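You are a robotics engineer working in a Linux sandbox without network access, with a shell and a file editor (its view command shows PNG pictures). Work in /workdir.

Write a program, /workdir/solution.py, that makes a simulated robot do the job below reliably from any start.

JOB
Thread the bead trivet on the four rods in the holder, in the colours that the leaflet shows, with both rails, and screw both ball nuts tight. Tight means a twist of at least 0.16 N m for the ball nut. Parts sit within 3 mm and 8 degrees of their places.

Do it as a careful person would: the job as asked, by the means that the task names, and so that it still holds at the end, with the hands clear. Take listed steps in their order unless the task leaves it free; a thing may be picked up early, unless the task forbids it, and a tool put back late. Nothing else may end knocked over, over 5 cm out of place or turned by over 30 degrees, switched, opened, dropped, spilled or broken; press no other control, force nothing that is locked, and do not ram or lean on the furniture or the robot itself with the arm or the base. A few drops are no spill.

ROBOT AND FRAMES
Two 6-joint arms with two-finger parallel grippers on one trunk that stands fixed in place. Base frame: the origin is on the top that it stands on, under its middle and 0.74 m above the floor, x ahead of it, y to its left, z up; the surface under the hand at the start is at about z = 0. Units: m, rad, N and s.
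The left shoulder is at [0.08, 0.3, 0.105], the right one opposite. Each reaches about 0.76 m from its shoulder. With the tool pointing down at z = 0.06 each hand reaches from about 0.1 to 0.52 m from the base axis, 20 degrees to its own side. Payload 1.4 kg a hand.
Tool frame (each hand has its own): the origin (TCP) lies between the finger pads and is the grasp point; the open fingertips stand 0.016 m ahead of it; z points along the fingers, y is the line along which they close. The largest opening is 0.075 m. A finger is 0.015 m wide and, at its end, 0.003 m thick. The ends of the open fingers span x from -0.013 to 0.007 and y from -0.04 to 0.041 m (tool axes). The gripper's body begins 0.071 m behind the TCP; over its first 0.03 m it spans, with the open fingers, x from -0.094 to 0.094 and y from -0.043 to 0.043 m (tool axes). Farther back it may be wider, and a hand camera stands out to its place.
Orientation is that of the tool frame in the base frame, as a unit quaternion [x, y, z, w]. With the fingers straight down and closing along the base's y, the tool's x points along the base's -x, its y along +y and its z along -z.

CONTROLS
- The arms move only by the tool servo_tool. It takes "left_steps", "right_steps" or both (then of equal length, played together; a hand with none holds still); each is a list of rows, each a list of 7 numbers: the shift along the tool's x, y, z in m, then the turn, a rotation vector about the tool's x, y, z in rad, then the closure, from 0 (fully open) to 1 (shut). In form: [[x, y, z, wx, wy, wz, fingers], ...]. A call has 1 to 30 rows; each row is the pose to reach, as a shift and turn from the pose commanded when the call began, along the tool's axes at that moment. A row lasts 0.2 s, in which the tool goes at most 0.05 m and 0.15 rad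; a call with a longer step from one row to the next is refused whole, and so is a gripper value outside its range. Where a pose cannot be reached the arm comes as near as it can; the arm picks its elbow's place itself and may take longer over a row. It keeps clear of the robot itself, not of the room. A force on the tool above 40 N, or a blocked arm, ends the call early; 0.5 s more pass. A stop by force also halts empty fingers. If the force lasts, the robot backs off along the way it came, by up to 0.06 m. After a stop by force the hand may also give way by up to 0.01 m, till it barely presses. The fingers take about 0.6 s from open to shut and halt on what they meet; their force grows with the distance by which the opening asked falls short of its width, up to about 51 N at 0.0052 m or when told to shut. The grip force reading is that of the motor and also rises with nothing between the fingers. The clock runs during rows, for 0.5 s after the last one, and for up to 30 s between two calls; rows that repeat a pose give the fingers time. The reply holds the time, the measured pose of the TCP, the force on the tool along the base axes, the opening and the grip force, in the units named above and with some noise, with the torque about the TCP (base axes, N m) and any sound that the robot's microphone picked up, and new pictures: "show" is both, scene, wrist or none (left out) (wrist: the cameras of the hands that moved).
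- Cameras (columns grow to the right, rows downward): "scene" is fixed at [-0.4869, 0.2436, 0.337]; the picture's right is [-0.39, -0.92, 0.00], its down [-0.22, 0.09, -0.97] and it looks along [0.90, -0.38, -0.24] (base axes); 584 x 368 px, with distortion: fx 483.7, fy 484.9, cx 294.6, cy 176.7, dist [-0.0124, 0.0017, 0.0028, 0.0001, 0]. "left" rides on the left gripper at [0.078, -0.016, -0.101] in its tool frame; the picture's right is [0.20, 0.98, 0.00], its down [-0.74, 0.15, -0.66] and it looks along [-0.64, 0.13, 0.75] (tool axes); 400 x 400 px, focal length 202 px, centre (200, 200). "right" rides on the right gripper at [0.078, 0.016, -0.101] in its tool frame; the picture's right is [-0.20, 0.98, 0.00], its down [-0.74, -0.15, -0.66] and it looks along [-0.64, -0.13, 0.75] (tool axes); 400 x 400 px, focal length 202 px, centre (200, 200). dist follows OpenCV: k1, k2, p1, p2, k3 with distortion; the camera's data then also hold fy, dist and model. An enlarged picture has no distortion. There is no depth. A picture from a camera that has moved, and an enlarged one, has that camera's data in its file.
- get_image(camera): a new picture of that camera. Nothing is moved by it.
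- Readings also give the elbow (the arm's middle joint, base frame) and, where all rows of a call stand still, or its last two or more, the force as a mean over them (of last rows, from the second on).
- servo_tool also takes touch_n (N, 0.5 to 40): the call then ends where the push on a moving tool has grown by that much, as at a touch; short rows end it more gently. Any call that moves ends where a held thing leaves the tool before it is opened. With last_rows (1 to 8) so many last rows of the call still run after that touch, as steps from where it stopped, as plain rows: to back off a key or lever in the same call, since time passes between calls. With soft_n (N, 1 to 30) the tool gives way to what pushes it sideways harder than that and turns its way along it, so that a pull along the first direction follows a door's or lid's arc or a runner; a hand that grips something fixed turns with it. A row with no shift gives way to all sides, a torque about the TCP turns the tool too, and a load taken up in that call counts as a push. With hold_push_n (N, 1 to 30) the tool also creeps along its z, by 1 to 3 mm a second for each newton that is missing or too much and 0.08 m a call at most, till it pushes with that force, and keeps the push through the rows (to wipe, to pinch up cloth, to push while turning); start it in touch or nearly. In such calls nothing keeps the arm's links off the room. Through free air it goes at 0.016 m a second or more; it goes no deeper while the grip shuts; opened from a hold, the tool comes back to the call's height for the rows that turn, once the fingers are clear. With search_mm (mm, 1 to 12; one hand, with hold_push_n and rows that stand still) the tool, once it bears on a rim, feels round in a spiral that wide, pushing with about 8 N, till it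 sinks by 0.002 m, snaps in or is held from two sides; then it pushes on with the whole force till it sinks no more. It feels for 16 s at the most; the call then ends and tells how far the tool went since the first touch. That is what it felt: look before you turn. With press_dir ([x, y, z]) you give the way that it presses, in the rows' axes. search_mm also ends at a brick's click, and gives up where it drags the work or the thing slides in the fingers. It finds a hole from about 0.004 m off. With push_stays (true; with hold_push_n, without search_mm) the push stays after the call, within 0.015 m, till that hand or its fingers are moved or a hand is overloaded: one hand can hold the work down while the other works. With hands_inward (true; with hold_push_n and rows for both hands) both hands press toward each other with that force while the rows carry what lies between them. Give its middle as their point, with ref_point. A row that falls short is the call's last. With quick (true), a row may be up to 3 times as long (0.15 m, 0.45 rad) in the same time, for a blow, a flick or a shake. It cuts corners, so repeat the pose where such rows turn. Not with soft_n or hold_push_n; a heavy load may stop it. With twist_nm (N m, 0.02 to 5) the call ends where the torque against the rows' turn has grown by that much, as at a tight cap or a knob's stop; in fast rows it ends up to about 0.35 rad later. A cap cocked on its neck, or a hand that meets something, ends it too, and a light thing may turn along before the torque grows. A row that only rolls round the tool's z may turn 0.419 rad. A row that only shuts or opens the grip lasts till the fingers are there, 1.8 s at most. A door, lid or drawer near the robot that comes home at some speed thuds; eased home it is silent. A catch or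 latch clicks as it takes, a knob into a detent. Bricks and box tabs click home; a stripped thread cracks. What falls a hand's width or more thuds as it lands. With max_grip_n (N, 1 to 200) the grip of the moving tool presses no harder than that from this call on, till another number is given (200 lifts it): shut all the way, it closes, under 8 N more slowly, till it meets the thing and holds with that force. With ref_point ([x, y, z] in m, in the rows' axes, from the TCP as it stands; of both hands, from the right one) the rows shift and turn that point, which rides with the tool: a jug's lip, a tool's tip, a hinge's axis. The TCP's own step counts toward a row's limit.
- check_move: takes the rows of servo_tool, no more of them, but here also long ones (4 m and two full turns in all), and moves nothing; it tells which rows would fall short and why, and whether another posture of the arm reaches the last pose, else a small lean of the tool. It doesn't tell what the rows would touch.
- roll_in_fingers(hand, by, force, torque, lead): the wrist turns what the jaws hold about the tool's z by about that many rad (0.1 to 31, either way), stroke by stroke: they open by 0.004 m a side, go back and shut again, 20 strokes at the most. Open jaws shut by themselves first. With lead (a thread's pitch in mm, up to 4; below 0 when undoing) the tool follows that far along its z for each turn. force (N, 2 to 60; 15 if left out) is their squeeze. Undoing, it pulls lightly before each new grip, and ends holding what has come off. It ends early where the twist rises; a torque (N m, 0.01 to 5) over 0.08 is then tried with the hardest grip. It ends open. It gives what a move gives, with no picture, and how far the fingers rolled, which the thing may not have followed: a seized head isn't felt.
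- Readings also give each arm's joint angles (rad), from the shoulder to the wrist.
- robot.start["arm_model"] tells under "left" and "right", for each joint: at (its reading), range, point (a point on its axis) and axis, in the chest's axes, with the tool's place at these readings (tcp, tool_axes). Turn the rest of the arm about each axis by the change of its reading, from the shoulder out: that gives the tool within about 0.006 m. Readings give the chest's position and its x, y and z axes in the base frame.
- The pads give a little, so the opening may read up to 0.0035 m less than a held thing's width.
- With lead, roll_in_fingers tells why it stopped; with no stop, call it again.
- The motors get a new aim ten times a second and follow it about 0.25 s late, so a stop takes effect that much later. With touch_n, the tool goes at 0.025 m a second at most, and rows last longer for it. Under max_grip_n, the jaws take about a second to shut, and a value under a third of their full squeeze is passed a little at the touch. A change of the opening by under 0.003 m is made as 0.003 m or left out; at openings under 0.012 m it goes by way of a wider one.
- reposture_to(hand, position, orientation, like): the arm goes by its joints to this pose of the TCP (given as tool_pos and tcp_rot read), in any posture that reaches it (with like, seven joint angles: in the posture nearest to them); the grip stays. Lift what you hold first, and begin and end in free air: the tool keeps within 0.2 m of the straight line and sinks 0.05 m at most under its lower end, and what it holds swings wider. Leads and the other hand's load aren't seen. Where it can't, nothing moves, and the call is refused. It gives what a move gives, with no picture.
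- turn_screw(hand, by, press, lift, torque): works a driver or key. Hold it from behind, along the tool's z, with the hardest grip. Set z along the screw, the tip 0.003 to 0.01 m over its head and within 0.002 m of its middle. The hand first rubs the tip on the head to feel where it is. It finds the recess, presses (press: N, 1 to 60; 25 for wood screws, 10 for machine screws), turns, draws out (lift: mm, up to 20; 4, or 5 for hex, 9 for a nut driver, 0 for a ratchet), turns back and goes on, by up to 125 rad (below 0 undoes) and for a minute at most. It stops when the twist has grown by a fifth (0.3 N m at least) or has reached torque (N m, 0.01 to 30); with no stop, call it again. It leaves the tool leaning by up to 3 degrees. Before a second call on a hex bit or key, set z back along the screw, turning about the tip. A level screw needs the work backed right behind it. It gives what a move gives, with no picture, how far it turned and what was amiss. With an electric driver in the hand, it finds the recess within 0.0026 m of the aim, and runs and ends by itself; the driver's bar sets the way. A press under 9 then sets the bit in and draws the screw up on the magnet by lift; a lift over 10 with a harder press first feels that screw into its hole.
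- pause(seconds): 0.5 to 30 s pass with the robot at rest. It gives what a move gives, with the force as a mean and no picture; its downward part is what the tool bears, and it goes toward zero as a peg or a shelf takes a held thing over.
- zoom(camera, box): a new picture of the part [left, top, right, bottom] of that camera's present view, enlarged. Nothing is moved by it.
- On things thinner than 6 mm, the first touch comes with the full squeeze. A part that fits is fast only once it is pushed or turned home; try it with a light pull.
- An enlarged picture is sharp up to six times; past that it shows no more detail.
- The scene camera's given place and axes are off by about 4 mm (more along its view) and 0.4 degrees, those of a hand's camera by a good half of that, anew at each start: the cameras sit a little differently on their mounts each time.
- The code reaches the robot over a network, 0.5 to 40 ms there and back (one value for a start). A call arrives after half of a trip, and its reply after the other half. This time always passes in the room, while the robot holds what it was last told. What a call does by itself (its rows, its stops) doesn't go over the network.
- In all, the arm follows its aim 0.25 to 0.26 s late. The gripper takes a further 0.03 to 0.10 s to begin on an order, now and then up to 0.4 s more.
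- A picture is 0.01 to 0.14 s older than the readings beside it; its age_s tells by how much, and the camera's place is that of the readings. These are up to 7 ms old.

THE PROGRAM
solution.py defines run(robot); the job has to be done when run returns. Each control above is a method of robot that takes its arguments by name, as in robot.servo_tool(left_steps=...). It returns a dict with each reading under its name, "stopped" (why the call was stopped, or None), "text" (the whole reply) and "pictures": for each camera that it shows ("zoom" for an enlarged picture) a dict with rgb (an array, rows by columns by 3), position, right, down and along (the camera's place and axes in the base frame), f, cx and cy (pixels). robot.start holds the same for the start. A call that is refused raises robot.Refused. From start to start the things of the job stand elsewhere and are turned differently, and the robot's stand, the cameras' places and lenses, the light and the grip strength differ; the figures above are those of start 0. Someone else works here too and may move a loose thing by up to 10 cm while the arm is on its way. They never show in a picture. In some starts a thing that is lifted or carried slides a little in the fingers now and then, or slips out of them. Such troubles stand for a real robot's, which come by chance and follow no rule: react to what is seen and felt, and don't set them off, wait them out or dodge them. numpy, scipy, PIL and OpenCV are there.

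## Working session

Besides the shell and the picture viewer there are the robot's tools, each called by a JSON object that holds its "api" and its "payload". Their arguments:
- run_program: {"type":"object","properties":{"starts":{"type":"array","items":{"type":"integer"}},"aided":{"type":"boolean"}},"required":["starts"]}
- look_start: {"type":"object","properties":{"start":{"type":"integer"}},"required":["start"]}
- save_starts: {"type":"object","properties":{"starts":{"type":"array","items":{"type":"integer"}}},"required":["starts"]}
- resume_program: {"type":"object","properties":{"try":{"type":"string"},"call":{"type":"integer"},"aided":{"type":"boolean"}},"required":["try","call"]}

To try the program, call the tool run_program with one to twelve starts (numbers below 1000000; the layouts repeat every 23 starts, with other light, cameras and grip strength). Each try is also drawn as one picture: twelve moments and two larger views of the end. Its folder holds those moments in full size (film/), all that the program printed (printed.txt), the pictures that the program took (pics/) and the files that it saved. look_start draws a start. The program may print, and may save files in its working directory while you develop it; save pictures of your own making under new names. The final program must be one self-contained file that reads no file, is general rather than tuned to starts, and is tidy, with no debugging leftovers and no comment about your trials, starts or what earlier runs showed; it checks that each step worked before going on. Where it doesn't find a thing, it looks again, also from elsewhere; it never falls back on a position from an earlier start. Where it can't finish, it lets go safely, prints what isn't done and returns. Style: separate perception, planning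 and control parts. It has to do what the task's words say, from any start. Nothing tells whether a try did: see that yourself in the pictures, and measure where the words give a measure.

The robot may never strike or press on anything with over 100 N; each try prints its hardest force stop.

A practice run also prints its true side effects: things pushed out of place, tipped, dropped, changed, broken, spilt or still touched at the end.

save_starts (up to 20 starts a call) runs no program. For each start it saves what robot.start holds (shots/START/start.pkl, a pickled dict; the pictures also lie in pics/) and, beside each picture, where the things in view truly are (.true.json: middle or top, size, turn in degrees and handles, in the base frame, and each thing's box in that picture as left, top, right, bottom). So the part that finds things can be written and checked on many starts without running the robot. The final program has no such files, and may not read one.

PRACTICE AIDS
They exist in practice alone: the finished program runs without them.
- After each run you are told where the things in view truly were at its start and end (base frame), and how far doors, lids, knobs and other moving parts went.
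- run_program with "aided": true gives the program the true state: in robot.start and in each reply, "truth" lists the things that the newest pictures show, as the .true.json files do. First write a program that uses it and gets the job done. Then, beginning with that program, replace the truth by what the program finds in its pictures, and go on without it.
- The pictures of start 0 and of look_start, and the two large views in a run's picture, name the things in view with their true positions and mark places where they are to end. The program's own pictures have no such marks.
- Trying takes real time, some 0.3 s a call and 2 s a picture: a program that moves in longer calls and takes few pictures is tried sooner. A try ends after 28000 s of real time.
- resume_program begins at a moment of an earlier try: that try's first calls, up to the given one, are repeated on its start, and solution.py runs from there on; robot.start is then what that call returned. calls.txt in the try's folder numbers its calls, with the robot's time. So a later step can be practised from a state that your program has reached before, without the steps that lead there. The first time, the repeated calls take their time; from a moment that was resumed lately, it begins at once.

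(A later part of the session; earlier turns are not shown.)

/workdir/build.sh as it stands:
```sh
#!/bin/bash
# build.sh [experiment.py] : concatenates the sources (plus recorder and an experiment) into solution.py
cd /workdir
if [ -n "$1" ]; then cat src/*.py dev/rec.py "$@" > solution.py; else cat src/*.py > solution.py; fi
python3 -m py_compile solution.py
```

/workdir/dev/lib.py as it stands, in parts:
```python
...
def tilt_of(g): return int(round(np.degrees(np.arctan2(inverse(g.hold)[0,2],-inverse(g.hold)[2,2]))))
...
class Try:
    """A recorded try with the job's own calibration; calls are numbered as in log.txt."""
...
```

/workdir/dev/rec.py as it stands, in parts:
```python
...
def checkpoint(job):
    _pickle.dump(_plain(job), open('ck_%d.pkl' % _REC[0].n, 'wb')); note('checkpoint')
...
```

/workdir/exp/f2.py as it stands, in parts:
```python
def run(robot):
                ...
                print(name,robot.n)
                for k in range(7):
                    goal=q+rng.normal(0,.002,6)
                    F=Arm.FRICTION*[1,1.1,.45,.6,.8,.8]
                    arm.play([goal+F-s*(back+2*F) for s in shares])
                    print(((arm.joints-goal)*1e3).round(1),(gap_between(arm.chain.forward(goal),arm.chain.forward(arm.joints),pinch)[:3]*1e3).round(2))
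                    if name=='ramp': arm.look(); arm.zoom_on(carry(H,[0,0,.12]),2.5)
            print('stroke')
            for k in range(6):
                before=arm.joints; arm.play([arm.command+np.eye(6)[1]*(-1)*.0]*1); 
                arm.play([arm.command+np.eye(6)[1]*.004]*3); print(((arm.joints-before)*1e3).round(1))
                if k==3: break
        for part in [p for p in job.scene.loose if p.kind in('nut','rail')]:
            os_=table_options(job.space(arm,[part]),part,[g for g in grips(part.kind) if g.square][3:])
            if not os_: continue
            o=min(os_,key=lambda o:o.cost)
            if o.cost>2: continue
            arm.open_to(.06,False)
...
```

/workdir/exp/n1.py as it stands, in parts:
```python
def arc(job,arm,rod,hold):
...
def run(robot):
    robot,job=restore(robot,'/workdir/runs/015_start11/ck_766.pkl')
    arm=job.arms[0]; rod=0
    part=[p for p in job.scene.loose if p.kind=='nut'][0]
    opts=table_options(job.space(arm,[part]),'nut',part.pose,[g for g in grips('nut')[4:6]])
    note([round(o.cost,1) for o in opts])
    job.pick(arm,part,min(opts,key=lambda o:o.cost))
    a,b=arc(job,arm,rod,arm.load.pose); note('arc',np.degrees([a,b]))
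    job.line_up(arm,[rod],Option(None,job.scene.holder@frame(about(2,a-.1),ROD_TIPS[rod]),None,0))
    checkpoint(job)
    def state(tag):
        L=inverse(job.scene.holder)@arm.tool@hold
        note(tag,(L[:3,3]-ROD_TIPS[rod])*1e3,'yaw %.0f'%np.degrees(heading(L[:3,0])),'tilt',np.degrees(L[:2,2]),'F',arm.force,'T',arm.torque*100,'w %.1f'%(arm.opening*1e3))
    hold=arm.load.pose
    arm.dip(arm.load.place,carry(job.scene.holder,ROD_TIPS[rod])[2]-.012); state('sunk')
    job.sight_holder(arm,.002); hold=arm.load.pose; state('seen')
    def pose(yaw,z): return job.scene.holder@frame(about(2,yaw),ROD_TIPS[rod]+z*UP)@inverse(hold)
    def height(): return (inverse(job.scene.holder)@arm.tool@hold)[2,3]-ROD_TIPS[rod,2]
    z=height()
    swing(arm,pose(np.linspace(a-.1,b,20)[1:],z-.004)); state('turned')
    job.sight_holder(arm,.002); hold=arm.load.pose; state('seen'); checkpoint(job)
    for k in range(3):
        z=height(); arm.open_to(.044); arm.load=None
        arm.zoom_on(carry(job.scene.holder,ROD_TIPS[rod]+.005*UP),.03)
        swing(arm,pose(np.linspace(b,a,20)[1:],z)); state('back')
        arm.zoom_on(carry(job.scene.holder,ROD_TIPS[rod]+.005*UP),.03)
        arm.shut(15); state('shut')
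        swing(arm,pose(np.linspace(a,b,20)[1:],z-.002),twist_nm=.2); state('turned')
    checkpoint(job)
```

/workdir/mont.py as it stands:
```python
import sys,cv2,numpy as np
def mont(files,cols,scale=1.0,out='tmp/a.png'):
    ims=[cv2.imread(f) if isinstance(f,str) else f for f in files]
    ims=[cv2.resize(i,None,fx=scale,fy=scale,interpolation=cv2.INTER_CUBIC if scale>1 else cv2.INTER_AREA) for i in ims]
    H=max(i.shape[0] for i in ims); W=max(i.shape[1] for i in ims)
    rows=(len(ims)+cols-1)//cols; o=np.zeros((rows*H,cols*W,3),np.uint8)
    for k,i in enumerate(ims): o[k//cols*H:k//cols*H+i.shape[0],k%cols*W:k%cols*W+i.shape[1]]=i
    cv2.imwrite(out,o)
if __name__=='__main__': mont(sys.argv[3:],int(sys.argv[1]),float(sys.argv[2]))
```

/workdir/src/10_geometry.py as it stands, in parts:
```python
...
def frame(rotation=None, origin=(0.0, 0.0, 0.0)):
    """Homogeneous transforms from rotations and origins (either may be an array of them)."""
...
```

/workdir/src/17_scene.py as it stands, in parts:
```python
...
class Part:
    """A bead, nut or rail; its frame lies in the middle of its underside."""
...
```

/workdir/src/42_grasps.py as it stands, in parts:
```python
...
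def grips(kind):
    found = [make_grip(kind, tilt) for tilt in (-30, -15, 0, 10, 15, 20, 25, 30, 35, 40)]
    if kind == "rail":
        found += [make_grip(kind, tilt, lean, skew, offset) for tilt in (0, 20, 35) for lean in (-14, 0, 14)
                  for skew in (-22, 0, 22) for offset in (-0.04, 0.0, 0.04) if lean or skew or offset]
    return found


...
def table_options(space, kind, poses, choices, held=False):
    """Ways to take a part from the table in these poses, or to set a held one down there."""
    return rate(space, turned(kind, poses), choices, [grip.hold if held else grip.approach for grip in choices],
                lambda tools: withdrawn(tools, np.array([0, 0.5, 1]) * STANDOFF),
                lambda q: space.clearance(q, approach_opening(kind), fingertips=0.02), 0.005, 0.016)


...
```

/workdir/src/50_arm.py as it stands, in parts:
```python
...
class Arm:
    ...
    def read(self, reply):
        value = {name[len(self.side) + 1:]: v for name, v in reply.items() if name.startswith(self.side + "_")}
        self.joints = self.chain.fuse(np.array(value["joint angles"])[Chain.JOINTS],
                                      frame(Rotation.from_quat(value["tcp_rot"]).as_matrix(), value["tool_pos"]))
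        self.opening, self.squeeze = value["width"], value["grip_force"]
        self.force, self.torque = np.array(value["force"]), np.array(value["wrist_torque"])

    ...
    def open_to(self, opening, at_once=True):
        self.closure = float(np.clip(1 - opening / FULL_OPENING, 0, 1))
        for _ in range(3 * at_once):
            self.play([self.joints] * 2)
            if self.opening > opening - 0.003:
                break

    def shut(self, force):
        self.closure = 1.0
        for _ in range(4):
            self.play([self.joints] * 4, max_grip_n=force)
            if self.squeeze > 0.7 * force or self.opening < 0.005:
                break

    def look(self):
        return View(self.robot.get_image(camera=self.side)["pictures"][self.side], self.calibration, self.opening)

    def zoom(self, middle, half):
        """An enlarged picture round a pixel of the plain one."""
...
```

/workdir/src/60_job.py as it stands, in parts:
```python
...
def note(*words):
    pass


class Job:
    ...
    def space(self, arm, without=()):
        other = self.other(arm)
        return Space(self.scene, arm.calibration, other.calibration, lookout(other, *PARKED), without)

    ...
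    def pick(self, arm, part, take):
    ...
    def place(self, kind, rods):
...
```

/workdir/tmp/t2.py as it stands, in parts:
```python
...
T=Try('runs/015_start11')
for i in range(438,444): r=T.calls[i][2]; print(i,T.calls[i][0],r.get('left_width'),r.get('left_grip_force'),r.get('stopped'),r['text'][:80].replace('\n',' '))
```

```bash
cd /workdir; cat src/40_space.py src/42_grasps.py src/44_plans.py; cat dev/rec.py dev/lib.py
```

```text
# ======================================================================================
# Planning
# ======================================================================================

def beaded(start, end, radius, spacing):
    """A capsule as a row of spheres (x, y, z, radius)."""
    count = int(np.linalg.norm(np.subtract(end, start)) / spacing) + 2
    return np.c_[np.linspace(start, end, count), np.full(count, radius)]


def moved(pose, spheres):
    return np.c_[carry(pose, spheres[:, :3]), spheres[:, 3]]


def part_spheres(kind):
    if kind == "rail":
        return np.vstack([beaded([-0.052, y, 0.007], [0.052, y, 0.007], 0.0075, 0.007) for y in (-0.002, 0.002)])
    return np.array([[*middle_of(kind), width_of(kind) / 2]])


def holder_spheres():
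    rods = [beaded(tip * [1, 1, 0], tip - [0, 0, 0.002], ROD_RADIUS, 0.003) for tip in ROD_TIPS]
    plate = [beaded([-0.091, y, 0.005], [0.091, y, 0.005], 0.006, 0.007) for y in (-0.029, 0.029)]
    ends = [beaded([x, -0.029, 0.005], [x, 0.029, 0.005], 0.006, 0.007) for x in (-0.091, 0.091)]
    socket = [beaded([-0.064, y, 0.016], [0.064, y, 0.016], 0.009, 0.008) for y in (-0.011, 0.011)]
    return np.vstack(rods + plate + ends + socket)


def link_spheres(calibration, q):
    """Spheres round an arm's elbow, forearm and wrist motors, for an array of postures."""
    points = calibration.chain.skeleton(q + calibration.values[:6])[0] + calibration.values[12:]
    shoulder, elbow, forearm, wrist = np.moveaxis(points, -2, 0)
    outward = unit(np.cross(np.cross(forearm - wrist, forearm - elbow), forearm - wrist))
    links = [shoulder + t * (elbow - shoulder) for t in (0.5, 0.75, 1.0)]
    links += [elbow + t * (forearm - elbow) for t in (0.25, 0.5, 0.75, 1.0)]
    return np.stack(links + [forearm + 0.04 * outward, wrist + 0.045 * outward], -2), 0.042


@lru_cache
def hand_hulls(opening):
    """Corner points and face planes of the gripper's convex pieces, the camera included."""
    motor = corners([-0.075, -0.031, -0.2], [-0.013, 0.031, -0.095])
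    camera = np.vstack([corners([0.07, -0.032, -0.125], [0.102, 0.032, -0.095]),
                        corners([-0.015, -0.025, -0.135], [-0.01, 0.025, -0.1])])
    return [(piece, np.unique(ConvexHull(piece).equations.round(6), axis=0))
            for piece in gripper_pieces(opening) + [motor, camera]]


MAST = np.vstack([[0, 0, 0.025, 0.058], beaded([0, 0, 0.07], [-0.17, 0, 0.47], 0.036, 0.03)])


class Space:
    """What one arm has to keep clear of."""

    def __init__(self, scene, calibration, other, other_joints, without=()):
        self.calibration = calibration
        leaflet = carry(scene.leaflet, leaflet_corners())
        rims = [beaded(leaflet[a], leaflet[b], 0.004, 0.012)
                for a, b in ((0, 1), (0, 2), (1, 3), (2, 3), (2, 4), (3, 5))]
        parts = [moved(p.pose, part_spheres(p.kind)) for p in scene.loose if p not in without]
        parts += [moved(scene.holder @ p.pose, part_spheres(p.kind)) for p in scene.stack()]
        feet = [beaded(c.chain.foot, c.chain.foot + [0, 0, 0.11], 0.055, 0.03) for c in (calibration, other)]
        links, radius = link_spheres(other, other_joints)
        hand = carry(other.tool(other_joints), np.vstack([piece for piece, _ in hand_hulls(FULL_OPENING)]))
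        self.spheres = np.vstack([moved(scene.holder, holder_spheres()), MAST, *rims, *parts, *feet,
                                  np.c_[links, np.full(len(links), radius)], np.c_[hand, np.full(len(hand), 0.035)]])
        self.easel = ConvexHull(leaflet).equations
        self.back = scene.holder[:3, 1] * np.sign(scene.holder[:3, 1] @ scene.leaflet[:3, 1])
        self.wall = max([(leaflet @ self.back).max()] + [p.place @ self.back + 0.09 for p in scene.loose])

    def clearance(self, q, opening, load=None, floor=0.0, fingertips=0.0):
        """Least distance to anything, per posture; load holds the spheres of a carried part."""
        q = np.reshape(q, (-1, 6))
        return np.concatenate([self.measure(q[k:k + 200], round(opening, 3), load, floor, fingertips)
                               for k in range(0, len(q), 200)] or [np.zeros(0)])

    def measure(self, q, opening, load, floor, fingertips):
        tool, hulls = self.calibration.tool(q), hand_hulls(opening)
        middles, radius = link_spheres(self.calibration, q)
        radii = np.full(middles.shape[1], radius)
        if load is not None:
            middles, radii = np.hstack([middles, carry(tool, load[:, :3])]), np.r_[radii, load[:, 3]]
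        gaps = cdist(middles.reshape(-1, 3), self.spheres[:, :3]) - self.spheres[:, 3]
        least = (gaps.min(1).reshape(len(q), -1) - radii).min(1)

        vertices = np.vstack([piece for piece, _ in hulls])
        points, radii = np.hstack([middles, carry(tool, vertices)]), np.r_[radii, np.zeros(len(vertices))]
        above = points[..., 2] - floor + np.r_[np.zeros(middles.shape[1]), fingertips * (vertices[:, 2] > -0.02)]
        off_easel = (points @ self.easel[:, :3].T + self.easel[:, 3]).max(-1)
        least = np.minimum(least, (np.minimum.reduce([above, off_easel, self.wall - points @ self.back]) - radii).min(1))

        local = carry(inverse(tool), self.spheres[:, :3])
        for piece, planes in hulls:
            reach = np.linalg.norm(piece - piece.mean(0), axis=1).max() + self.spheres[:, 3] + 0.04
            posture, sphere = np.nonzero(((local - piece.mean(0)) ** 2).sum(-1) < reach ** 2)
            gaps = (local[posture, sphere] @ planes[:, :3].T + planes[:, 3]).max(1) - self.spheres[sphere, 3]
            np.minimum.at(least, posture, gaps)
        return np.minimum(least, 0.04)


JOINT_WEIGHTS = np.array([1.0, 1.0, 0.8, 0.5, 0.5, 0.3])
TUCKED = np.array([0.0, -0.35, 1.75, 1.15, np.pi / 2, 0.0])


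def between(start, goal, step):
    count = int(np.ceil(np.abs((goal - start) * JOINT_WEIGHTS).max() / step)) + 1
    return np.linspace(start, goal, max(count, 2))


def find_route(space, start, goal, opening, load=None):
    """Postures through which the arm gets from start to goal with room to spare, or None."""
    def room(q):
        return space.clearance(q, opening, load, floor=0.02)

    ends = np.array([start, goal])
    end_room, end_places = room(ends), space.calibration.tool(ends)[:, :3, 3]

    def free(q):
        away = cdist(space.calibration.tool(q)[:, :3, 3], end_places)
        return room(q) >= np.minimum((end_room - 0.002 + 0.15 * away).min(1), 0.024)

    if free(between(start, goal, 0.02)).all():
        return [goal]
    random, chain = np.random.default_rng(0), space.calibration.chain
    for count in (120, 400):
        nodes = start + np.clip(random.uniform(-0.4, 1.4, (count, 1)), 0, 1) * (goal - start)
        pull = random.uniform(0, 1, (count, 1)) ** 1.5 * random.uniform(0.3, 1.3, (count, 6)) * [0, 1, 1, 1, 1, 0.5]
        nodes += pull * (TUCKED - nodes) + random.normal(0, 0.2, (count, 6)) * random.uniform(0, 1, (count, 1))
        nodes = nodes[chain.slack(nodes) > 0.04]
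        nodes = np.vstack([ends, nodes[free(nodes)]])
        lengths = cdist(nodes * JOINT_WEIGHTS, nodes * JOINT_WEIGHTS) + 0.08
        lengths[0, 1] = lengths[1, 0] = 0.0
        passed = set()
        for _ in range(4 * count):
            before = dijkstra(lengths, indices=0, return_predecessors=True)[1]
            if before[1] < 0:
                break
            path = [1]
            while path[0]:
                path.insert(0, before[path[0]])
            for a, b in zip(path, path[1:]):
                if (a, b) not in passed and not free(between(nodes[a], nodes[b], 0.02)).all():
                    lengths[a, b] = lengths[b, a] = 0.0
                    break
                passed.add((a, b))
            else:
                return list(nodes[path[1:]])
    return None


# ---------------------------------------------------------------- grips, and where they work

STANDOFF, HOVER = 0.045, 0.016
YAWS = np.radians(np.arange(0, 360, 10))


@dataclass(eq=False)
class Grip:
    """A way of holding a part: its pose in the tool's frame before and after the fingers shut."""
    approach: np.ndarray
    hold: np.ndarray
    cost: float
    central: bool


def make_grip(kind, tilt, lean=0, skew=0, offset=0.0):
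    def seen_from_tool(axes):
        pinch = [-0.002, 0, 0.014 if kind == "rail" else 0.010]
        return inverse(frame(axes, middle_of(kind) + [offset, 0, 0.001 * (kind not in COLOURS)] - axes @ pinch))

    cost = (abs(tilt - 20) / 20) ** 2 + abs(lean) / 6 + abs(skew) / 12 + abs(offset) / 0.03
    return Grip(seen_from_tool(hand_axes(*np.radians([skew, tilt, lean]))),
                seen_from_tool(hand_axes(0.0, np.radians(tilt))), cost, not (lean or skew or offset))


@lru_cache
def grips(kind):
    found = [make_grip(kind, tilt) for tilt in (-30, -15, 0, 10, 15, 20, 25, 30, 35, 40)]
    if kind == "rail":
        found += [make_grip(kind, tilt, lean, skew, offset) for tilt in (0, 20, 35) for lean in (-14, 0, 14)
                  for skew in (-22, 0, 22) for offset in (-0.04, 0.0, 0.04) if lean or skew or offset]
    return found


def approach_opening(kind):
    return width_of(kind) + 0.022


def release_opening(kind):
    return width_of(kind) + 0.007


def sinking(kind):
    """How far below the highest tip of its rods a part's underside is taken before it is let go."""
    return {"rail": 0.018, "nut": 0.008}.get(kind, 0.015)


def turned(kind, poses):
    """The poses in which a part is as good as in the given ones."""
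    turns = frame(about(2, np.array([0, np.pi]) if kind == "rail" else YAWS))
    return (np.reshape(poses, (-1, 1, 4, 4)) @ turns).reshape(-1, 4, 4)


def withdrawn(tool, distance):
    return tool @ frame(None, np.multiply.outer(distance, -UP))


def mouth_of(rods):
    """Where, in the holder's frame, a part's underside first meets its rods."""
    return ROD_TIPS[rods].mean(0) * [1, 1, 0] + ROD_TIPS[rods].max(0) * UP


@dataclass(eq=False)
class Option:
    """A grip on a part in some pose, the pose of the tool for it, and how much it is disliked."""
    grip: Grip
    part: np.ndarray
    tool: np.ndarray
    cost: float


def rate(space, poses, choices, holds, path, room, least, enough):
    """Options for every grip at every pose whose path is in reach and clear."""
    if not len(poses) or not choices:
        return []
    tools = (poses[None] @ inverse(np.array(holds))[:, None]).reshape(-1, 4, 4)
    q = space.calibration.joints(path(tools[:, None]))
    slack = space.calibration.chain.slack(q).min(1)
    usable = np.nonzero(slack > 0.05)[0]
    if not len(usable):
        return []
    gaps = room(q[usable]).reshape(len(usable), -1).min(1)
    strain = 0.6 * (q[usable, 0, 4] - np.pi / 2) ** 2 + 0.3 * q[usable, 0, 5] ** 2 + 0.05 / slack[usable]
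    costs = strain + 4 * np.clip((enough - gaps) / (enough - least), 0, 1) ** 2
    return [Option(choices[k // len(poses)], poses[k % len(poses)], tools[k], cost + choices[k // len(poses)].cost)
            for k, cost, gap in zip(usable, costs, gaps) if gap > least]


def table_options(space, kind, poses, choices, held=False):
    """Ways to take a part from the table in these poses, or to set a held one down there."""
    return rate(space, turned(kind, poses), choices, [grip.hold if held else grip.approach for grip in choices],
                lambda tools: withdrawn(tools, np.array([0, 0.5, 1]) * STANDOFF),
                lambda q: space.clearance(q, approach_opening(kind), fingertips=0.02), 0.005, 0.016)


def rod_options(space, holder, kind, rods, choices):
    """Ways to bring a part over its rods and down onto them; a view along the row is disliked."""
    def path(tools):
        down = shifted(tools, np.multiply.outer([0, HOVER + 0.008, -sinking(kind)], UP))
        return np.hstack([down, withdrawn(down[:, 2:], np.array([0.015, 0.03]))])

    options = rate(space, turned(kind, holder @ frame(None, mouth_of(rods))), choices, [g.hold for g in choices],
                   path, lambda q: space.clearance(q, release_opening(kind)), 0.002, 0.007)
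    for option in options:
        option.cost += 0.8 * (option.tool[:3, 1] @ holder[:3, 1]) ** 4
    return options


def cheapest_by(key, options):
    return {key(option): option for option in sorted(options, key=lambda option: -option.cost)}


# ---------------------------------------------------------------- which arm takes which part where

@dataclass
class Move:
    """One carry of a part: onto its rods or, if rods is None, to a better place on the table."""
    arm: object
    part: Part
    take: Option
    put: Option
    rods: list
    cost: float


def ways_onto(spaces, scene, kind, rods):
    """For each arm and grip, the best way of bringing such a part onto the rods."""
    central = [grip for grip in grips(kind) if grip.central]
    return {arm: cheapest_by(lambda o: o.grip, rod_options(space([]), scene.holder, kind, rods, central))
            for arm, space in spaces.items()}


def direct_moves(spaces, parts, rods, onto):
    return [Move(arm, part, take, onto[arm][take.grip], rods, take.cost + onto[arm][take.grip].cost)
            for arm, space in spaces.items() for part in parts
            for take in table_options(space([part]), part.kind, part.pose, list(onto[arm]))]


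def free_spots(scene, kind, without):
    """Poses on the bare table in which such a part would lie well clear of everything else."""
    cells = scene.bare[(np.round(scene.bare / CELL) % 3 == 0).all(1)]
    yaws = np.radians(np.arange(0, 180, 20)) if kind == "rail" else np.zeros(1)
    poses = level_frame(cells[:, :1], cells[:, 1:], yaws).reshape(-1, 4, 4)
    half = np.array([RAIL[0] / 2 if kind == "rail" else 0.0, 0, 0])
    spine = carry(poses, np.linspace(-half, half, 7))[..., :2]
    others = [moved(p.pose, part_spheres(p.kind))[:, :2] for p in scene.loose if p is not without]
    on_bare = cKDTree(scene.bare).query(spine)[0].max(1) < CELL
    return poses[on_bare & (cKDTree(np.vstack(others + [[[9.0, 9.0]]])).query(spine)[0].min(1) > 0.055)]


def relay_moves(spaces, scene, parts, onto):
    """Moves to places on the table from which a part can then be brought onto its rods."""
    def key(option):
        return tuple(np.round(np.r_[option.part[:2, 3], np.abs(option.part[:2, 0]), np.prod(option.part[:2, 0])], 3))

    moves = []
    for part in parts:
        spots, onward = free_spots(scene, part.kind, part), []
        for arm, space in spaces.items():
            for option in table_options(space([part]), part.kind, spots, list(onto[arm])):
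                option.cost += onto[arm][option.grip].cost
                onward.append(option)
        onward = cheapest_by(key, onward)
        onward = dict(sorted(onward.items(), key=lambda item: item[1].cost)[:150])
        for arm, space in spaces.items():
            takes = cheapest_by(lambda o: o.grip, table_options(space([part]), part.kind, part.pose, grips(part.kind)))
            choices = sorted(takes, key=lambda grip: takes[grip].cost)[:8]
            poses = np.array([option.part for option in onward.values()]).reshape(-1, 4, 4)
            for put in table_options(space([part]), part.kind, poses, choices, held=True):
                cost = takes[put.grip].cost + put.cost - put.grip.cost + onward[key(put)].cost
                moves.append(Move(arm, part, takes[put.grip], put, None, cost))
    return moves


# ---------------------------------------------------------------- dev only
import pickle as _pickle, time as _time, traceback as _tb, os as _os
np.set_printoptions(precision=1, suppress=True, linewidth=170)
_LOG = open('log.txt', 'w'); _REC = [None]
def note(*words):
    words = [np.round(w * 1e3) if isinstance(w, np.ndarray) and w.shape == (3,) and 0 < np.abs(w).max() < 0.8 and words[0] in ('==', 'new') else w for w in words]
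    print(_REC[0].n if _REC[0] else '', *words, file=_LOG, flush=True)
    if words[0] == '!!': print(_REC[0].n if _REC[0] else '', *words)
class Recorder:
    def __init__(self, robot, n=0):
        self._r = robot; self.start = robot.start; self.Refused = robot.Refused; self.n = n; _REC[0] = self
        self._f = open('rec.pkl', 'wb'); _pickle.dump(dict(robot.start, first_call=n), self._f); self._f.flush()
    def __getattr__(self, name):
        def call(**kw):
            try:
                r = getattr(self._r, name)(**kw)
            except self.Refused as e:
                self.n += 1; _pickle.dump((name, kw, str(e)), self._f); self._f.flush(); raise
            self.n += 1; self.last = r
            if 'heard' in r['text']: note('heard', r['text'].split('heard')[1][:30].strip())
            s = dict(r); s['pictures'] = {k: dict(p, rgb=cv2.imencode('.png', p['rgb'])[1]) for k, p in r.get('pictures', {}).items()}
            _pickle.dump((name, kw, s), self._f); self._f.flush()
            return r
        return call
def _plain(x):
    if isinstance(x, Arm): return ('Arm', {k: _plain(v) for k, v in x.__dict__.items() if k not in ('robot', 'chain')})
    if type(x).__name__ in ('Part', 'Scene', 'Calibration', 'Chain', 'Job'): return (type(x).__name__, {k: _plain(v) for k, v in x.__dict__.items()})
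    return [_plain(v) for v in x] if isinstance(x, list) else x
def _build(x):
    if isinstance(x, tuple) and len(x) == 2 and isinstance(x[1], dict):
        o = object.__new__(globals()[x[0]]); o.__dict__.update({k: _build(v) for k, v in x[1].items()})
        if x[0] == 'Arm': o.chain = o.calibration.chain
        return o
    return [_build(v) for v in x] if isinstance(x, list) else x
def checkpoint(job):
    _pickle.dump(_plain(job), open('ck_%d.pkl' % _REC[0].n, 'wb')); note('checkpoint')
def restore(robot, path):
    job = _build(_pickle.load(open(path, 'rb'))); robot = Recorder(robot, int(path.split('ck_')[1][:-4]))
    for arm in job.arms: arm.robot = robot
    return robot, job
ROWS = [['pink','purple','purple','pink'],['cream','pink','pink','cream'],'rail',['teal','cream','cream','teal'],['purple','teal','teal','purple'],'rail']
STEPS = [s for row in ROWS for s in ([('rail',[0,1,2,3])] if row == 'rail' else [(k,[i]) for i,k in enumerate(row)])]
import glob,sys,json,time,pickle
import os
if os.path.exists("/workdir/tmp/a.png"): os.remove("/workdir/tmp/a.png")
sys.path.insert(0,'/workdir/dev')
from load import *
from mont import mont
for _f in sorted(glob.glob('/workdir/src/*.py')): exec(compile(open(_f).read(),_f,'exec'))
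np.set_printoptions(precision=4,suppress=True,linewidth=170)
SURVEYS=sorted(glob.glob('/workdir/runs/009_*')+glob.glob('/workdir/runs/010_*'),key=lambda s:int(s.split('start')[1]))
def truth(start,name='trivet bead'):
    B=set()
    for f in glob.glob(f'/workdir/shots/{start%23}/pics/*.true.json'):
        for t in json.load(open(f))['things']:
            if name in t['name']: B.add(tuple(t['centre'])+(t['yaw'],))
    return np.array(sorted(B)).reshape(-1,4)
def cals(s):
    out={}
    for side in ['left','right']:
        T=frame(Rotation.from_quat(s[side+'_tcp_rot']).as_matrix(),s[side+'_tool_pos'])
        out[side]=Calibration(Chain(s['arm_model'][side],np.array(s['chest position'])),inverse(T)@camera_pose(s['pictures'][side]))
    return out
def survey(run):
    s,calls=load(run); C=cals(s); V={'left':[],'right':[]}
    for n,kw,r in calls:
        if n in('get_image','zoom'):
            V[kw['camera']].append(View(list(r['pictures'].values())[0],C[kw['camera']],0.075))
    return C,V
def bgr(v,k=1): return cv2.resize((v.rgb[:,:,::-1]*255).astype(np.uint8),None,fx=k,fy=k,interpolation=cv2.INTER_CUBIC)
def drawball(im,b,k=1,col=(0,0,255),txt=None):
    uv=b.view.pixels(cone(b.ray,[b.angle],32)[0])[:,0]*k-.5
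    cv2.polylines(im,[(uv*16).astype(np.int32)],True,col,1,cv2.LINE_AA,4)
    if txt: cv2.putText(im,txt,tuple(uv.max(0).astype(int)),0,0.35,(255,0,0),1)
def calibrated(run):
    C,V=survey(run); cal=pickle.load(open(run+'/cal.pkl','rb'))
    for side,c in C.items():
        c.values=cal[side]
        for v in V[side]: v.pose=c.camera(v.joints)
    return C,V
def drawedges(im,v,pose,edges,k=1,col=(0,0,255)):
    e=edges(carry(inverse(pose),v.pose[:3,3]))
    for u in v.project(carry(pose,e[:,:3]))*k-.5:
        if abs(u).max()<5000: cv2.circle(im,tuple((u*16).round().astype(int)),12,col,-1,cv2.LINE_AA,4)
def build_scene(run):
    import os
    C,V=calibrated(run); views=V['left']+V['right']
    if os.path.exists(run+'/scene.pkl'):
        H,L,P=pickle.load(open(run+'/scene.pkl','rb')); return C,V,Scene(H,L,[Part(*p) for p in P])
    L=find_standing(LEAFLET_PATTERN,views)[0][1]; H=find_standing(HOLDER_PATTERN,views)[0][1]
    for v in views: v.hide(carry(L,leaflet_corners()))
    P=[('rail',T) for s,T in find_standing(RAIL_PATTERN,views)[:2]]
    G=group([b for v in views for b in find_balls(v) if abs(b.excess)<.15],.03)
    for k in COLOURS+('nut',):
        for g in sorted([g for g in G if g[0].kind==k],key=lambda g:-sum(b.support/b.distance**2 for b in g))[:2 if k=='nut' else 4]:
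            P.append((k,frame(None,g[0].place-middle_of(k))))
    pickle.dump((H,L,P),open(run+'/scene.pkl','wb')); return C,V,Scene(H,L,[Part(*p) for p in P])
def tilt_of(g): return int(round(np.degrees(np.arctan2(inverse(g.hold)[0,2],-inverse(g.hold)[2,2]))))
class Run:
    """Views of a recorded run, with the survey's calibration."""
    def __init__(s,run):
        import os
        s.start,s.calls=load(run); s.C=cals(s.start); s.V={}; w={'left':.075,'right':.075}; s.w={}
        for i,(n,kw,r) in enumerate(s.calls):
            if not isinstance(r,dict): continue
            for k in w: w[k]=r.get(k+'_width',w[k])
            if n in('get_image','zoom') and kw['camera']!='scene': s.w[i]=w[kw['camera']]
        if os.path.exists(run+'/cal.pkl'):
            for k,v in pickle.load(open(run+'/cal.pkl','rb')).items(): s.C[k].values=v
        else:
            calibrate(list(s.C.values()),[b for i in sorted(s.w)[:20] for b in find_balls(s.view(i))]); pickle.dump({k:c.values for k,c in s.C.items()},open(run+'/cal.pkl','wb'))
    def view(s,i):
        n,kw,r=s.calls[i]; return View(list(r['pictures'].values())[0],s.C[kw['camera']],s.w[i])
    def holder(s,run):
        if not os.path.exists(run+'/holder.pkl'):
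            pickle.dump(find_standing(HOLDER_PATTERN,[s.view(i) for i in sorted(s.w)[:24]])[0][1],open(run+'/holder.pkl','wb'))
        return pickle.load(open(run+'/holder.pkl','rb'))

def _build(x):
    if isinstance(x, tuple) and len(x) == 2 and isinstance(x[1], dict):
        o = object.__new__(globals()[x[0]]); o.__dict__.update({k: _build(v) for k, v in x[1].items()})
        if x[0] == 'Arm': o.chain = o.calibration.chain
        return o
    return [_build(v) for v in x] if isinstance(x, list) else x
class Try:
    """A recorded try with the job's own calibration; calls are numbered as in log.txt."""
    def __init__(s,run,ck=None):
        s.run=run; s.start,calls=load(run); n0=s.start.get('first_call',0); s.calls={n0+1+i:c for i,c in enumerate(calls)}
        s.cks=sorted(int(f.split('ck_')[1][:-4]) for f in glob.glob(run+'/ck_*.pkl')); s.ck=ck
        s.w={}; w={'left':s.start.get('left_width',.075),'right':s.start.get('right_width',.075)}
        for i,(n,kw,r) in s.calls.items():
            if not isinstance(r,dict): continue
            for k in w: w[k]=r.get(k+'_width',w[k])
            if n in('get_image','zoom') and kw['camera']!='scene': s.w[i]=w[kw['camera']]
    def job(s,i=10**9):
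        c=[k for k in s.cks if k<=i]
        return _build(pickle.load(open(s.run+'/ck_%d.pkl'%c[-1] if c else s.ck or s.run+'/ck_%d.pkl'%s.cks[0],'rb')))
    def view(s,i,job=None):
        n,kw,r=s.calls[i]; job=job or s.job(i)
        return View(list(r['pictures'].values())[0],job.arms[kw['camera']=='right'].calibration,s.w[i])
    def joints(s,i,side):
        a=s.job(i).arms[side=='right']; a.read(s.calls[i][2]); return a.joints
def commands(T,side,first=None):
    """call -> (commanded joints per row, joints reached)"""
    job=T.job(min(T.calls)); arm=job.arms[side=='right']; out={}; P=arm.chain.forward(arm.command)
    for i,(n,kw,r) in T.calls.items():
        if not isinstance(r,dict): continue
        if n=='reposture_to' and kw['hand']==side: P=frame(Rotation.from_quat(kw['orientation']).as_matrix(),kw['position'])
        if n=='servo_tool' and side+'_steps' in kw:
            rows=np.array(kw[side+'_steps']); Ps=P@frame(rot(rows[:,3:6]),rows[:,:3]); P=Ps[-1]; arm.read(r); out[i]=(arm.chain.solve(Ps),arm.joints)
    return out
```

```bash
cd /workdir; python3 - <<'E'
s=open('exp/n1.py').read()
old=s[s.index("    part=[p for p in job.scene.loose"):s.index("    a,b=arc(")]
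new='''    for _ in range(4):
        opts=[(o,part) for part in job.scene.loose if part.kind=='nut' for o in table_options(job.space(arm,[part]),'nut',part.pose,[g for g in grips('nut')[4:6]])]
        note([round(o.cost,1) for o,p in opts])
        o,part=min(opts,key=lambda o:o[0].cost)
        try:
            job.pick(arm,part,o); break
        except Setback as e: note('!!',e)
    checkpoint(job)
'''
s=s.replace(old,new)
open('exp/n1.py','w').write(s)
E
./build.sh exp/n1.py; cat runs/018*/log.txt; export PYTHONPATH=$PYTHONPATH:/workdir; cat > tmp/t.py <<'E'
from dev.lib import *
T=Try('/workdir/runs/015_start11'); job=T.job(766)
for p in job.scene.loose: print(p.kind,p.place)
part=Part('nut',frame(None,[.344,-.021,0])); job.scene.loose=[p for p in job.scene.loose if p.place[1]>.03]+[part]
for arm in job.arms:
  for part in job.scene.loose:
    print(arm.side,part.place,[(round(o.cost,1),tilt_of(o.grip)) for o in table_options(job.space(arm,[part]),'nut',part.pose,grips('nut'))][:20])
E
python3 tmp/t.py
```

```text
766 [np.float64(0.4), np.float64(0.5), np.float64(0.6), np.float64(0.9), np.float64(1.5), np.float64(1.5), np.float64(0.9), np.float64(0.2), np.float64(0.3), np.float64(0.3), np.float64(0.4), np.float64(0.6), np.float64(0.8), np.float64(1.2), np.float64(1.3), np.float64(0.8), np.float64(0.1), np.float64(0.2)]
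769 new nut [344. -21.  10.]
nut [ 0.4312 -0.0064  0.    ]
nut [0.3943 0.0559 0.    ]
left [0.3943 0.0559 0.    ] []
left [ 0.344 -0.021  0.   ] [(np.float64(9.9), -30), (np.float64(7.7), -30), (np.float64(7.4), -30), (np.float64(7.2), -30), (np.float64(4.2), -15), (np.float64(4.1), -15), (np.float64(4.6), -15), (np.float64(4.2), -15), (np.float64(4.0), -15), (np.float64(3.9), -15), (np.float64(4.0), -15), (np.float64(1.5), 0), (np.float64(1.6), 0), (np.float64(1.6), 0), (np.float64(1.7), 0), (np.float64(2.1), 0), (np.float64(6.6), 0), (np.float64(2.2), 0), (np.float64(2.0), 0), (np.float64(1.9), 0)]
right [0.3943 0.0559 0.    ] []
right [ 0.344 -0.021  0.   ] [(np.float64(8.9), -30), (np.float64(8.7), -30), (np.float64(7.2), -30), (np.float64(7.4), -30), (np.float64(7.8), -30), (np.float64(10.0), -30), (np.float64(10.5), -30), (np.float64(9.4), -30), (np.float64(9.9), -30), (np.float64(10.2), -30), (np.float64(4.4), -15), (np.float64(4.0), -15), (np.float64(4.3), -15), (np.float64(4.9), -15), (np.float64(5.2), -15), (np.float64(4.3), -15), (np.float64(4.0), -15), (np.float64(3.9), -15), (np.float64(3.8), -15), (np.float64(3.7), -15)]
```

{"api": "resume_program", "payload": {"try": "015_start11", "call": 766}}

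```text
start 11: the program crashed; ended at 834 s after 19 calls; force stops 0; side effects: none; picture: runs/019_start11/film.png
truly, at the start (base frame, m): trivet bead middle [0.188, 0.069, 0.015], turned -119.0 degrees; trivet bead middle [0.439, 0.368, 0.015], turned -143.0 degrees; trivet bead middle [0.385, 0.26, 0.015], turned -143.0 degrees; trivet bead middle [0.241, 0.163, 0.015], turned -119.0 degrees; trivet bead middle [0.471, 0.325, 0.015], turned -143.0 degrees; trivet bead middle [0.482, 0.4, 0.015], turned -143.0 degrees; trivet bead middle [0.352, 0.303, 0.015], turned -143.0 degrees; trivet bead middle [0.167, 0.142, 0.015], turned -119.0 degrees; trivet rail middle [0.652, 0.259, 0.007], turned -114.0 degrees; trivet bead middle [0.396, 0.336, 0.015], turned -143.0 degrees; trivet bead middle [0.514, 0.357, 0.015], turned -143.0 degrees; trivet bead middle [0.214, 0.116, 0.015], turned -119.0 degrees; trivet bead middle [0.115, 0.048, 0.015], turned -119.0 degrees; trivet bead middle [0.193, 0.189, 0.015], turned -119.0 degrees; trivet bead middle [0.141, 0.095, 0.015], turned -119.0 degrees; trivet bead middle [0.428, 0.292, 0.015], turned -143.0 degrees
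truly, at the end (base frame, m): trivet bead middle [0.427, 0.151, 0.113], turned -158.0 degrees; trivet bead middle [0.39, 0.115, 0.035], turned -132.0 degrees; trivet bead middle [0.428, 0.152, 0.035], turned -53.0 degrees; trivet bead middle [0.39, 0.114, 0.092], turned -118.0 degrees; trivet bead middle [0.409, 0.133, 0.056], turned -157.0 degrees; trivet bead middle [0.371, 0.095, 0.035], turned -139.0 degrees; trivet bead middle [0.409, 0.133, 0.092], turned -98.0 degrees; trivet rail middle [0.399, 0.123, 0.131], turned 45.0 degrees; trivet bead middle [0.371, 0.095, 0.056], turned -138.0 degrees; trivet bead middle [0.427, 0.151, 0.056], turned -156.0 degrees; trivet bead middle [0.427, 0.151, 0.092], turned -74.0 degrees; trivet bead middle [0.408, 0.133, 0.035], turned -23.0 degrees; trivet bead middle [0.409, 0.133, 0.113], turned -22.0 degrees; trivet rail middle [0.4, 0.123, 0.074], turned 45.0 degrees; ball nut middle [0.402, 0.054, 0.012], turned -109.0 degrees; ball nut middle [0.345, -0.011, 0.012], turned -86.0 degrees
769 !! the nut part is not where it was
785 !! the left arm was stopped: stopped in row 6 (left hand): the held thing left the tool; the commanded pose is now the measured one
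Traceback (most recent call last):
  File "solution.py", line 1837, in run
    o,part=min(opts,key=lambda o:o[0].cost)
           ~~~^^^^^^^^^^^^^^^^^^^^^^^^^^^^^
ValueError: min() iterable argument is empty
```

```bash
cd /workdir; cat runs/019_start11/log.txt | cut -c1-250; cat runs/019_start11/calls.txt | tail -22; ls runs/019_start11/pics | tail -12; cat tmp/m.py
```

```text
766 [np.float64(0.4), np.float64(0.5), np.float64(0.6), np.float64(0.9), np.float64(1.5), np.float64(1.5), np.float64(0.9), np.float64(0.2), np.float64(0.3), np.float64(0.3), np.float64(0.4), np.float64(0.6), np.float64(0.8), np.float64(1.2), np.floa
769 new nut [344. -21.  10.]
769 !! the nut part is not where it was
769 [np.float64(0.4), np.float64(0.5), np.float64(0.7), np.float64(0.9), np.float64(1.1), np.float64(1.3), np.float64(1.7), np.float64(1.8), np.float64(1.4), np.float64(1.1), np.float64(1.0), np.float64(3.8), np.float64(0.2), np.float64(0.1), np.floa
772   part sup 0.68 n 72 moved [-2.6  2.4  2.6  0.   0.   0. ]
774   part sup 0.56 n 72 moved [-0.4 -0.7 -1.3  0.   0.   0. ]
780   at [-1.7  0.5 -3.5  5.2  6.1 -1.3]
781   down [-1.6 -0.  -2.5  2.6  4.6 -1.6] [-0.4  0.9  0.1]
785 !! the left arm was stopped: stopped in row 6 (left hand): the held thing left the tool; the commanded pose is now the measured one
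785 []
764 801.4 s servo_tool
765 803.0 s servo_tool
766 803.0 s zoom
767 807.9 s servo_tool
768 816.0 s servo_tool
769 816.0 s get_image
770 819.8 s servo_tool
771 819.8 s get_image
772 820.2 s zoom
773 821.6 s servo_tool
774 821.6 s zoom
775 822.7 s servo_tool
776 823.5 s reposture_to
777 824.6 s servo_tool
778 825.3 s reposture_to
779 826.1 s reposture_to
780 827.2 s servo_tool
781 828.5 s servo_tool
782 829.8 s servo_tool
783 831.1 s servo_tool
784 833.2 s servo_tool
785 833.9 s reposture_to
820_zoom.json
820_zoom.png
823_left.json
823_left.png
825_left.json
825_left.png
826_zoom.json
826_zoom.png
828_zoom.json
828_zoom.png
import sys; sys.path.insert(0,'dev')
from lib import *
ims=[]
for a in sys.argv[3:]:
    if a.startswith('runs'): T=Try(a); continue
    for i in range(int(a.split('-')[0]),int(a.split('-')[-1])+1):
        if i in T.calls and isinstance(T.calls[i][2],dict):
            for p in T.calls[i][2]['pictures'].values():
                im=p['rgb'][:,:,::-1].copy(); cv2.putText(im,str(i),(5,25),0,.9,(0,0,255),2); ims.append(im)
mont(ims,int(sys.argv[1]),float(sys.argv[2]))
```

```bash
cd /workdir; python3 - <<'E'
from dev.lib import *
T=Try('/workdir/runs/019_start11',ck='/workdir/runs/015_start11/ck_766.pkl')
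for i in range(780,786): print(i,T.calls[i][0],T.calls[i][2]['left_width'],T.calls[i][2]['left_grip_force'],T.calls[i][2]['text'][:200].replace('\n',' '))
E
python3 tmp/m.py 2 1 runs/019_start11 769-774
```

```text
780 servo_tool 0.0483 0.1 t: 827.2 left_tool_pos: [0.348, -0.0153, 0.0263] left_tcp_rot: [0.399, 0.899, -0.074, 0.165] left_force: [0.8, -0.8, -0.2] left_wrist_torque: [-0.01, 0.0, 0.02] left_width: 0.0483 left_grip_force: 0.1
781 servo_tool 0.0483 0.1 t: 828.5 left_tool_pos: [0.3479, -0.0148, 0.0253] left_tcp_rot: [0.399, 0.899, -0.073, 0.164] left_force: [-0.4, 0.9, 0.1] left_mean force: [-0.79, 0.7, 0.27] left_wrist_torque: [-0.04, 0.02, 0.02] le
782 servo_tool 0.0252 5.7 t: 829.8 left_tool_pos: [0.3481, -0.0146, 0.0255] left_tcp_rot: [0.399, 0.899, -0.074, 0.164] left_force: [-0.9, 0.1, -0.9] left_mean force: [0.22, -0.44, -0.02] left_wrist_torque: [-0.04, -0.02, 0.04
783 servo_tool 0.0245 23.5 t: 831.1 left_tool_pos: [0.3481, -0.0146, 0.0255] left_tcp_rot: [0.399, 0.899, -0.074, 0.164] left_force: [0.4, 0.2, 0.4] left_mean force: [-0.06, 0.13, 0.21] left_wrist_torque: [0.02, 0.01, -0.01] le
784 servo_tool 0.0 45.0 t: 833.2 left_tool_pos: [0.3367, -0.0023, 0.0643] left_tcp_rot: [0.399, 0.9, -0.073, 0.161] left_force: [0.8, -0.4, -0.4] left_mean force: [0.03, -0.06, -1.1] left_wrist_torque: [-0.04, 0.04, -0.01] l
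785 reposture_to 0.0 44.9 t: 833.9 left_tool_pos: [0.3368, -0.002, 0.0638] left_tcp_rot: [0.399, 0.9, -0.073, 0.161] left_force: [-0.5, 0.3, 0.4] left_wrist_torque: [0.02, 0.0, 0.02] left_width: 0.0 left_grip_force: 44.9 left_
```

View /workdir/tmp/a.png

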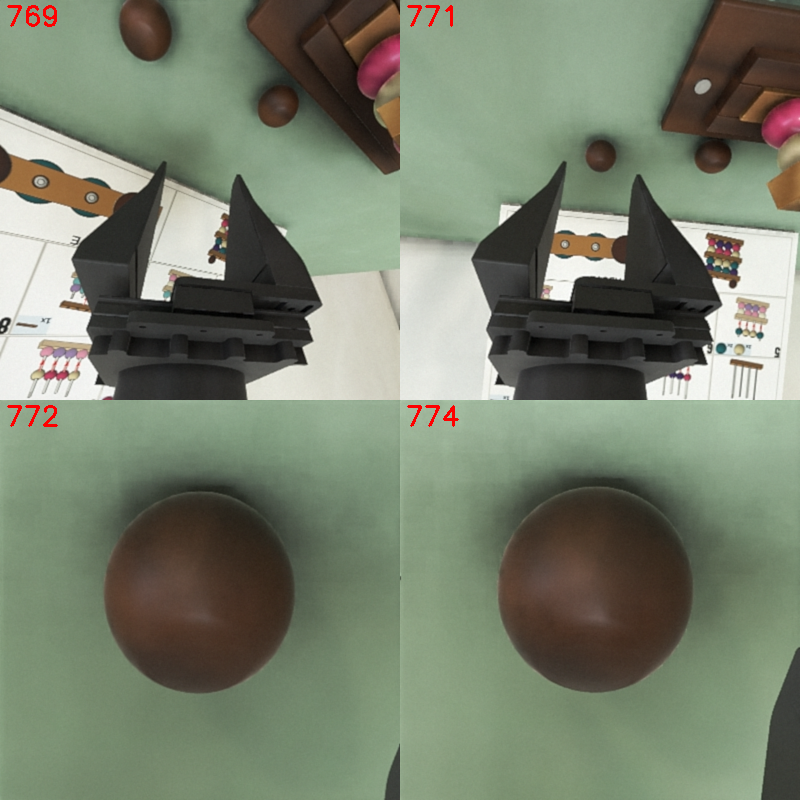

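```bash
cd /workdir; python3 - <<'E'
s=open('exp/n1.py').read()
s=s.replace("""        except Setback as e: note('!!',e)
""","""        except Setback as e:
            note('!!',e)
            if arm.load: arm.load=None; job.scene.loose.append(part); arm.open_to(.048)
""").replace("    note([round(o.cost,1) for o,p in opts])\n    ","").replace("range(4):\n        opts","range(6):\n        opts")
open('exp/n1.py','w').write(s)
E
sed -n 14,32p exp/n1.py; ./build.sh exp/n1.py
```

```text
    arm.play(list(C)+[C[-1]],**opt)

def run(robot):
    robot,job=restore(robot,'/workdir/runs/015_start11/ck_766.pkl')
    arm=job.arms[0]; rod=0
    for _ in range(6):
        opts=[(o,part) for part in job.scene.loose if part.kind=='nut' for o in table_options(job.space(arm,[part]),'nut',part.pose,[g for g in grips('nut')[4:6]])]
        o,part=min(opts,key=lambda o:o[0].cost)
        try:
            job.pick(arm,part,o); break
        except Setback as e:
            note('!!',e)
            if arm.load: arm.load=None; job.scene.loose.append(part); arm.open_to(.048)
    checkpoint(job)
    a,b=arc(job,arm,rod,arm.load.pose); note('arc',np.degrees([a,b]))
    job.line_up(arm,[rod],Option(None,job.scene.holder@frame(about(2,a-.1),ROD_TIPS[rod]),None,0))
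    checkpoint(job)
    def state(tag):
        L=inverse(job.scene.holder)@arm.tool@hold
```

```bash
cd /workdir; cat > tmp/t.py <<'E'
from dev.lib import *
exec(open('exp/n1.py').read())
T=Try('/workdir/runs/015_start11'); job=T.job(766)
for arm in job.arms:
  for rod in (0,3):
    for g in grips('nut')[2:8]:
        try: print(arm.side,rod,tilt_of(g),np.degrees(arc(job,arm,rod,g.hold)))
        except Exception as e: print(arm.side,rod,tilt_of(g),'none')
print(job.scene.holder)
E
python3 tmp/t.py
```

```text
left 0 0 none
left 0 10 [ -45. -115.]
left 0 15 [ -20. -140.]
left 0 20 [ -15. -145.]
left 0 25 [ -10. -150.]
left 0 30 [ -10. -150.]
left 3 0 none
left 3 10 none
left 3 15 [ -20. -115.]
left 3 20 [ -10. -130.]
left 3 25 [   0. -135.]
left 3 30 [   0. -135.]
right 0 0 none
right 0 10 none
right 0 15 none
right 0 20 none
right 0 25 [ 35. -20.]
right 0 30 [ 55. -35.]
right 3 0 none
right 3 10 none
right 3 15 none
right 3 20 none
right 3 25 none
right 3 30 none
[[ 0.7059 -0.7083 -0.      0.3891]
 [ 0.7082  0.7058 -0.0154  0.1275]
 [ 0.011   0.0109  0.9999  0.0036]
 [ 0.      0.      0.      1.    ]]
```

{"api": "resume_program", "payload": {"try": "015_start11", "call": 766}}

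```text
start 11: the program ran to its end; ended at 902 s after 74 calls; force stops 0; side effects: tv nut1 is still touched; picture: runs/020_start11/film.png
truly, at the start (base frame, m): trivet bead middle [0.188, 0.069, 0.015], turned -119.0 degrees; trivet bead middle [0.439, 0.368, 0.015], turned -143.0 degrees; trivet bead middle [0.385, 0.26, 0.015], turned -143.0 degrees; trivet bead middle [0.241, 0.163, 0.015], turned -119.0 degrees; trivet bead middle [0.471, 0.325, 0.015], turned -143.0 degrees; trivet bead middle [0.482, 0.4, 0.015], turned -143.0 degrees; trivet bead middle [0.352, 0.303, 0.015], turned -143.0 degrees; trivet bead middle [0.167, 0.142, 0.015], turned -119.0 degrees; trivet rail middle [0.652, 0.259, 0.007], turned -114.0 degrees; trivet bead middle [0.396, 0.336, 0.015], turned -143.0 degrees; trivet bead middle [0.514, 0.357, 0.015], turned -143.0 degrees; trivet bead middle [0.214, 0.116, 0.015], turned -119.0 degrees; trivet bead middle [0.115, 0.048, 0.015], turned -119.0 degrees; trivet bead middle [0.193, 0.189, 0.015], turned -119.0 degrees; trivet bead middle [0.141, 0.095, 0.015], turned -119.0 degrees; trivet bead middle [0.428, 0.292, 0.015], turned -143.0 degrees
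truly, at the end (base frame, m): trivet bead middle [0.391, 0.114, 0.056], turned -33.0 degrees; trivet bead middle [0.429, 0.151, 0.113], turned -159.0 degrees; trivet bead middle [0.39, 0.115, 0.035], turned -132.0 degrees; trivet bead middle [0.428, 0.152, 0.035], turned -54.0 degrees; trivet bead middle [0.391, 0.114, 0.092], turned -119.0 degrees; trivet bead middle [0.41, 0.133, 0.056], turned -158.0 degrees; trivet bead middle [0.371, 0.096, 0.035], turned -139.0 degrees; trivet bead middle [0.41, 0.133, 0.092], turned -99.0 degrees; trivet rail middle [0.4, 0.123, 0.131], turned 45.0 degrees; trivet bead middle [0.371, 0.095, 0.092], turned -54.0 degrees; trivet bead middle [0.371, 0.096, 0.056], turned -139.0 degrees; trivet bead middle [0.428, 0.151, 0.056], turned -157.0 degrees; trivet bead middle [0.429, 0.151, 0.092], turned -75.0 degrees; trivet bead middle [0.409, 0.133, 0.035], turned -23.0 degrees; trivet bead middle [0.41, 0.132, 0.113], turned -23.0 degrees; trivet bead middle [0.391, 0.114, 0.113], turned -45.0 degrees
769 !! the nut part is not where it was
774 !! the nut part does not show where it should be
```

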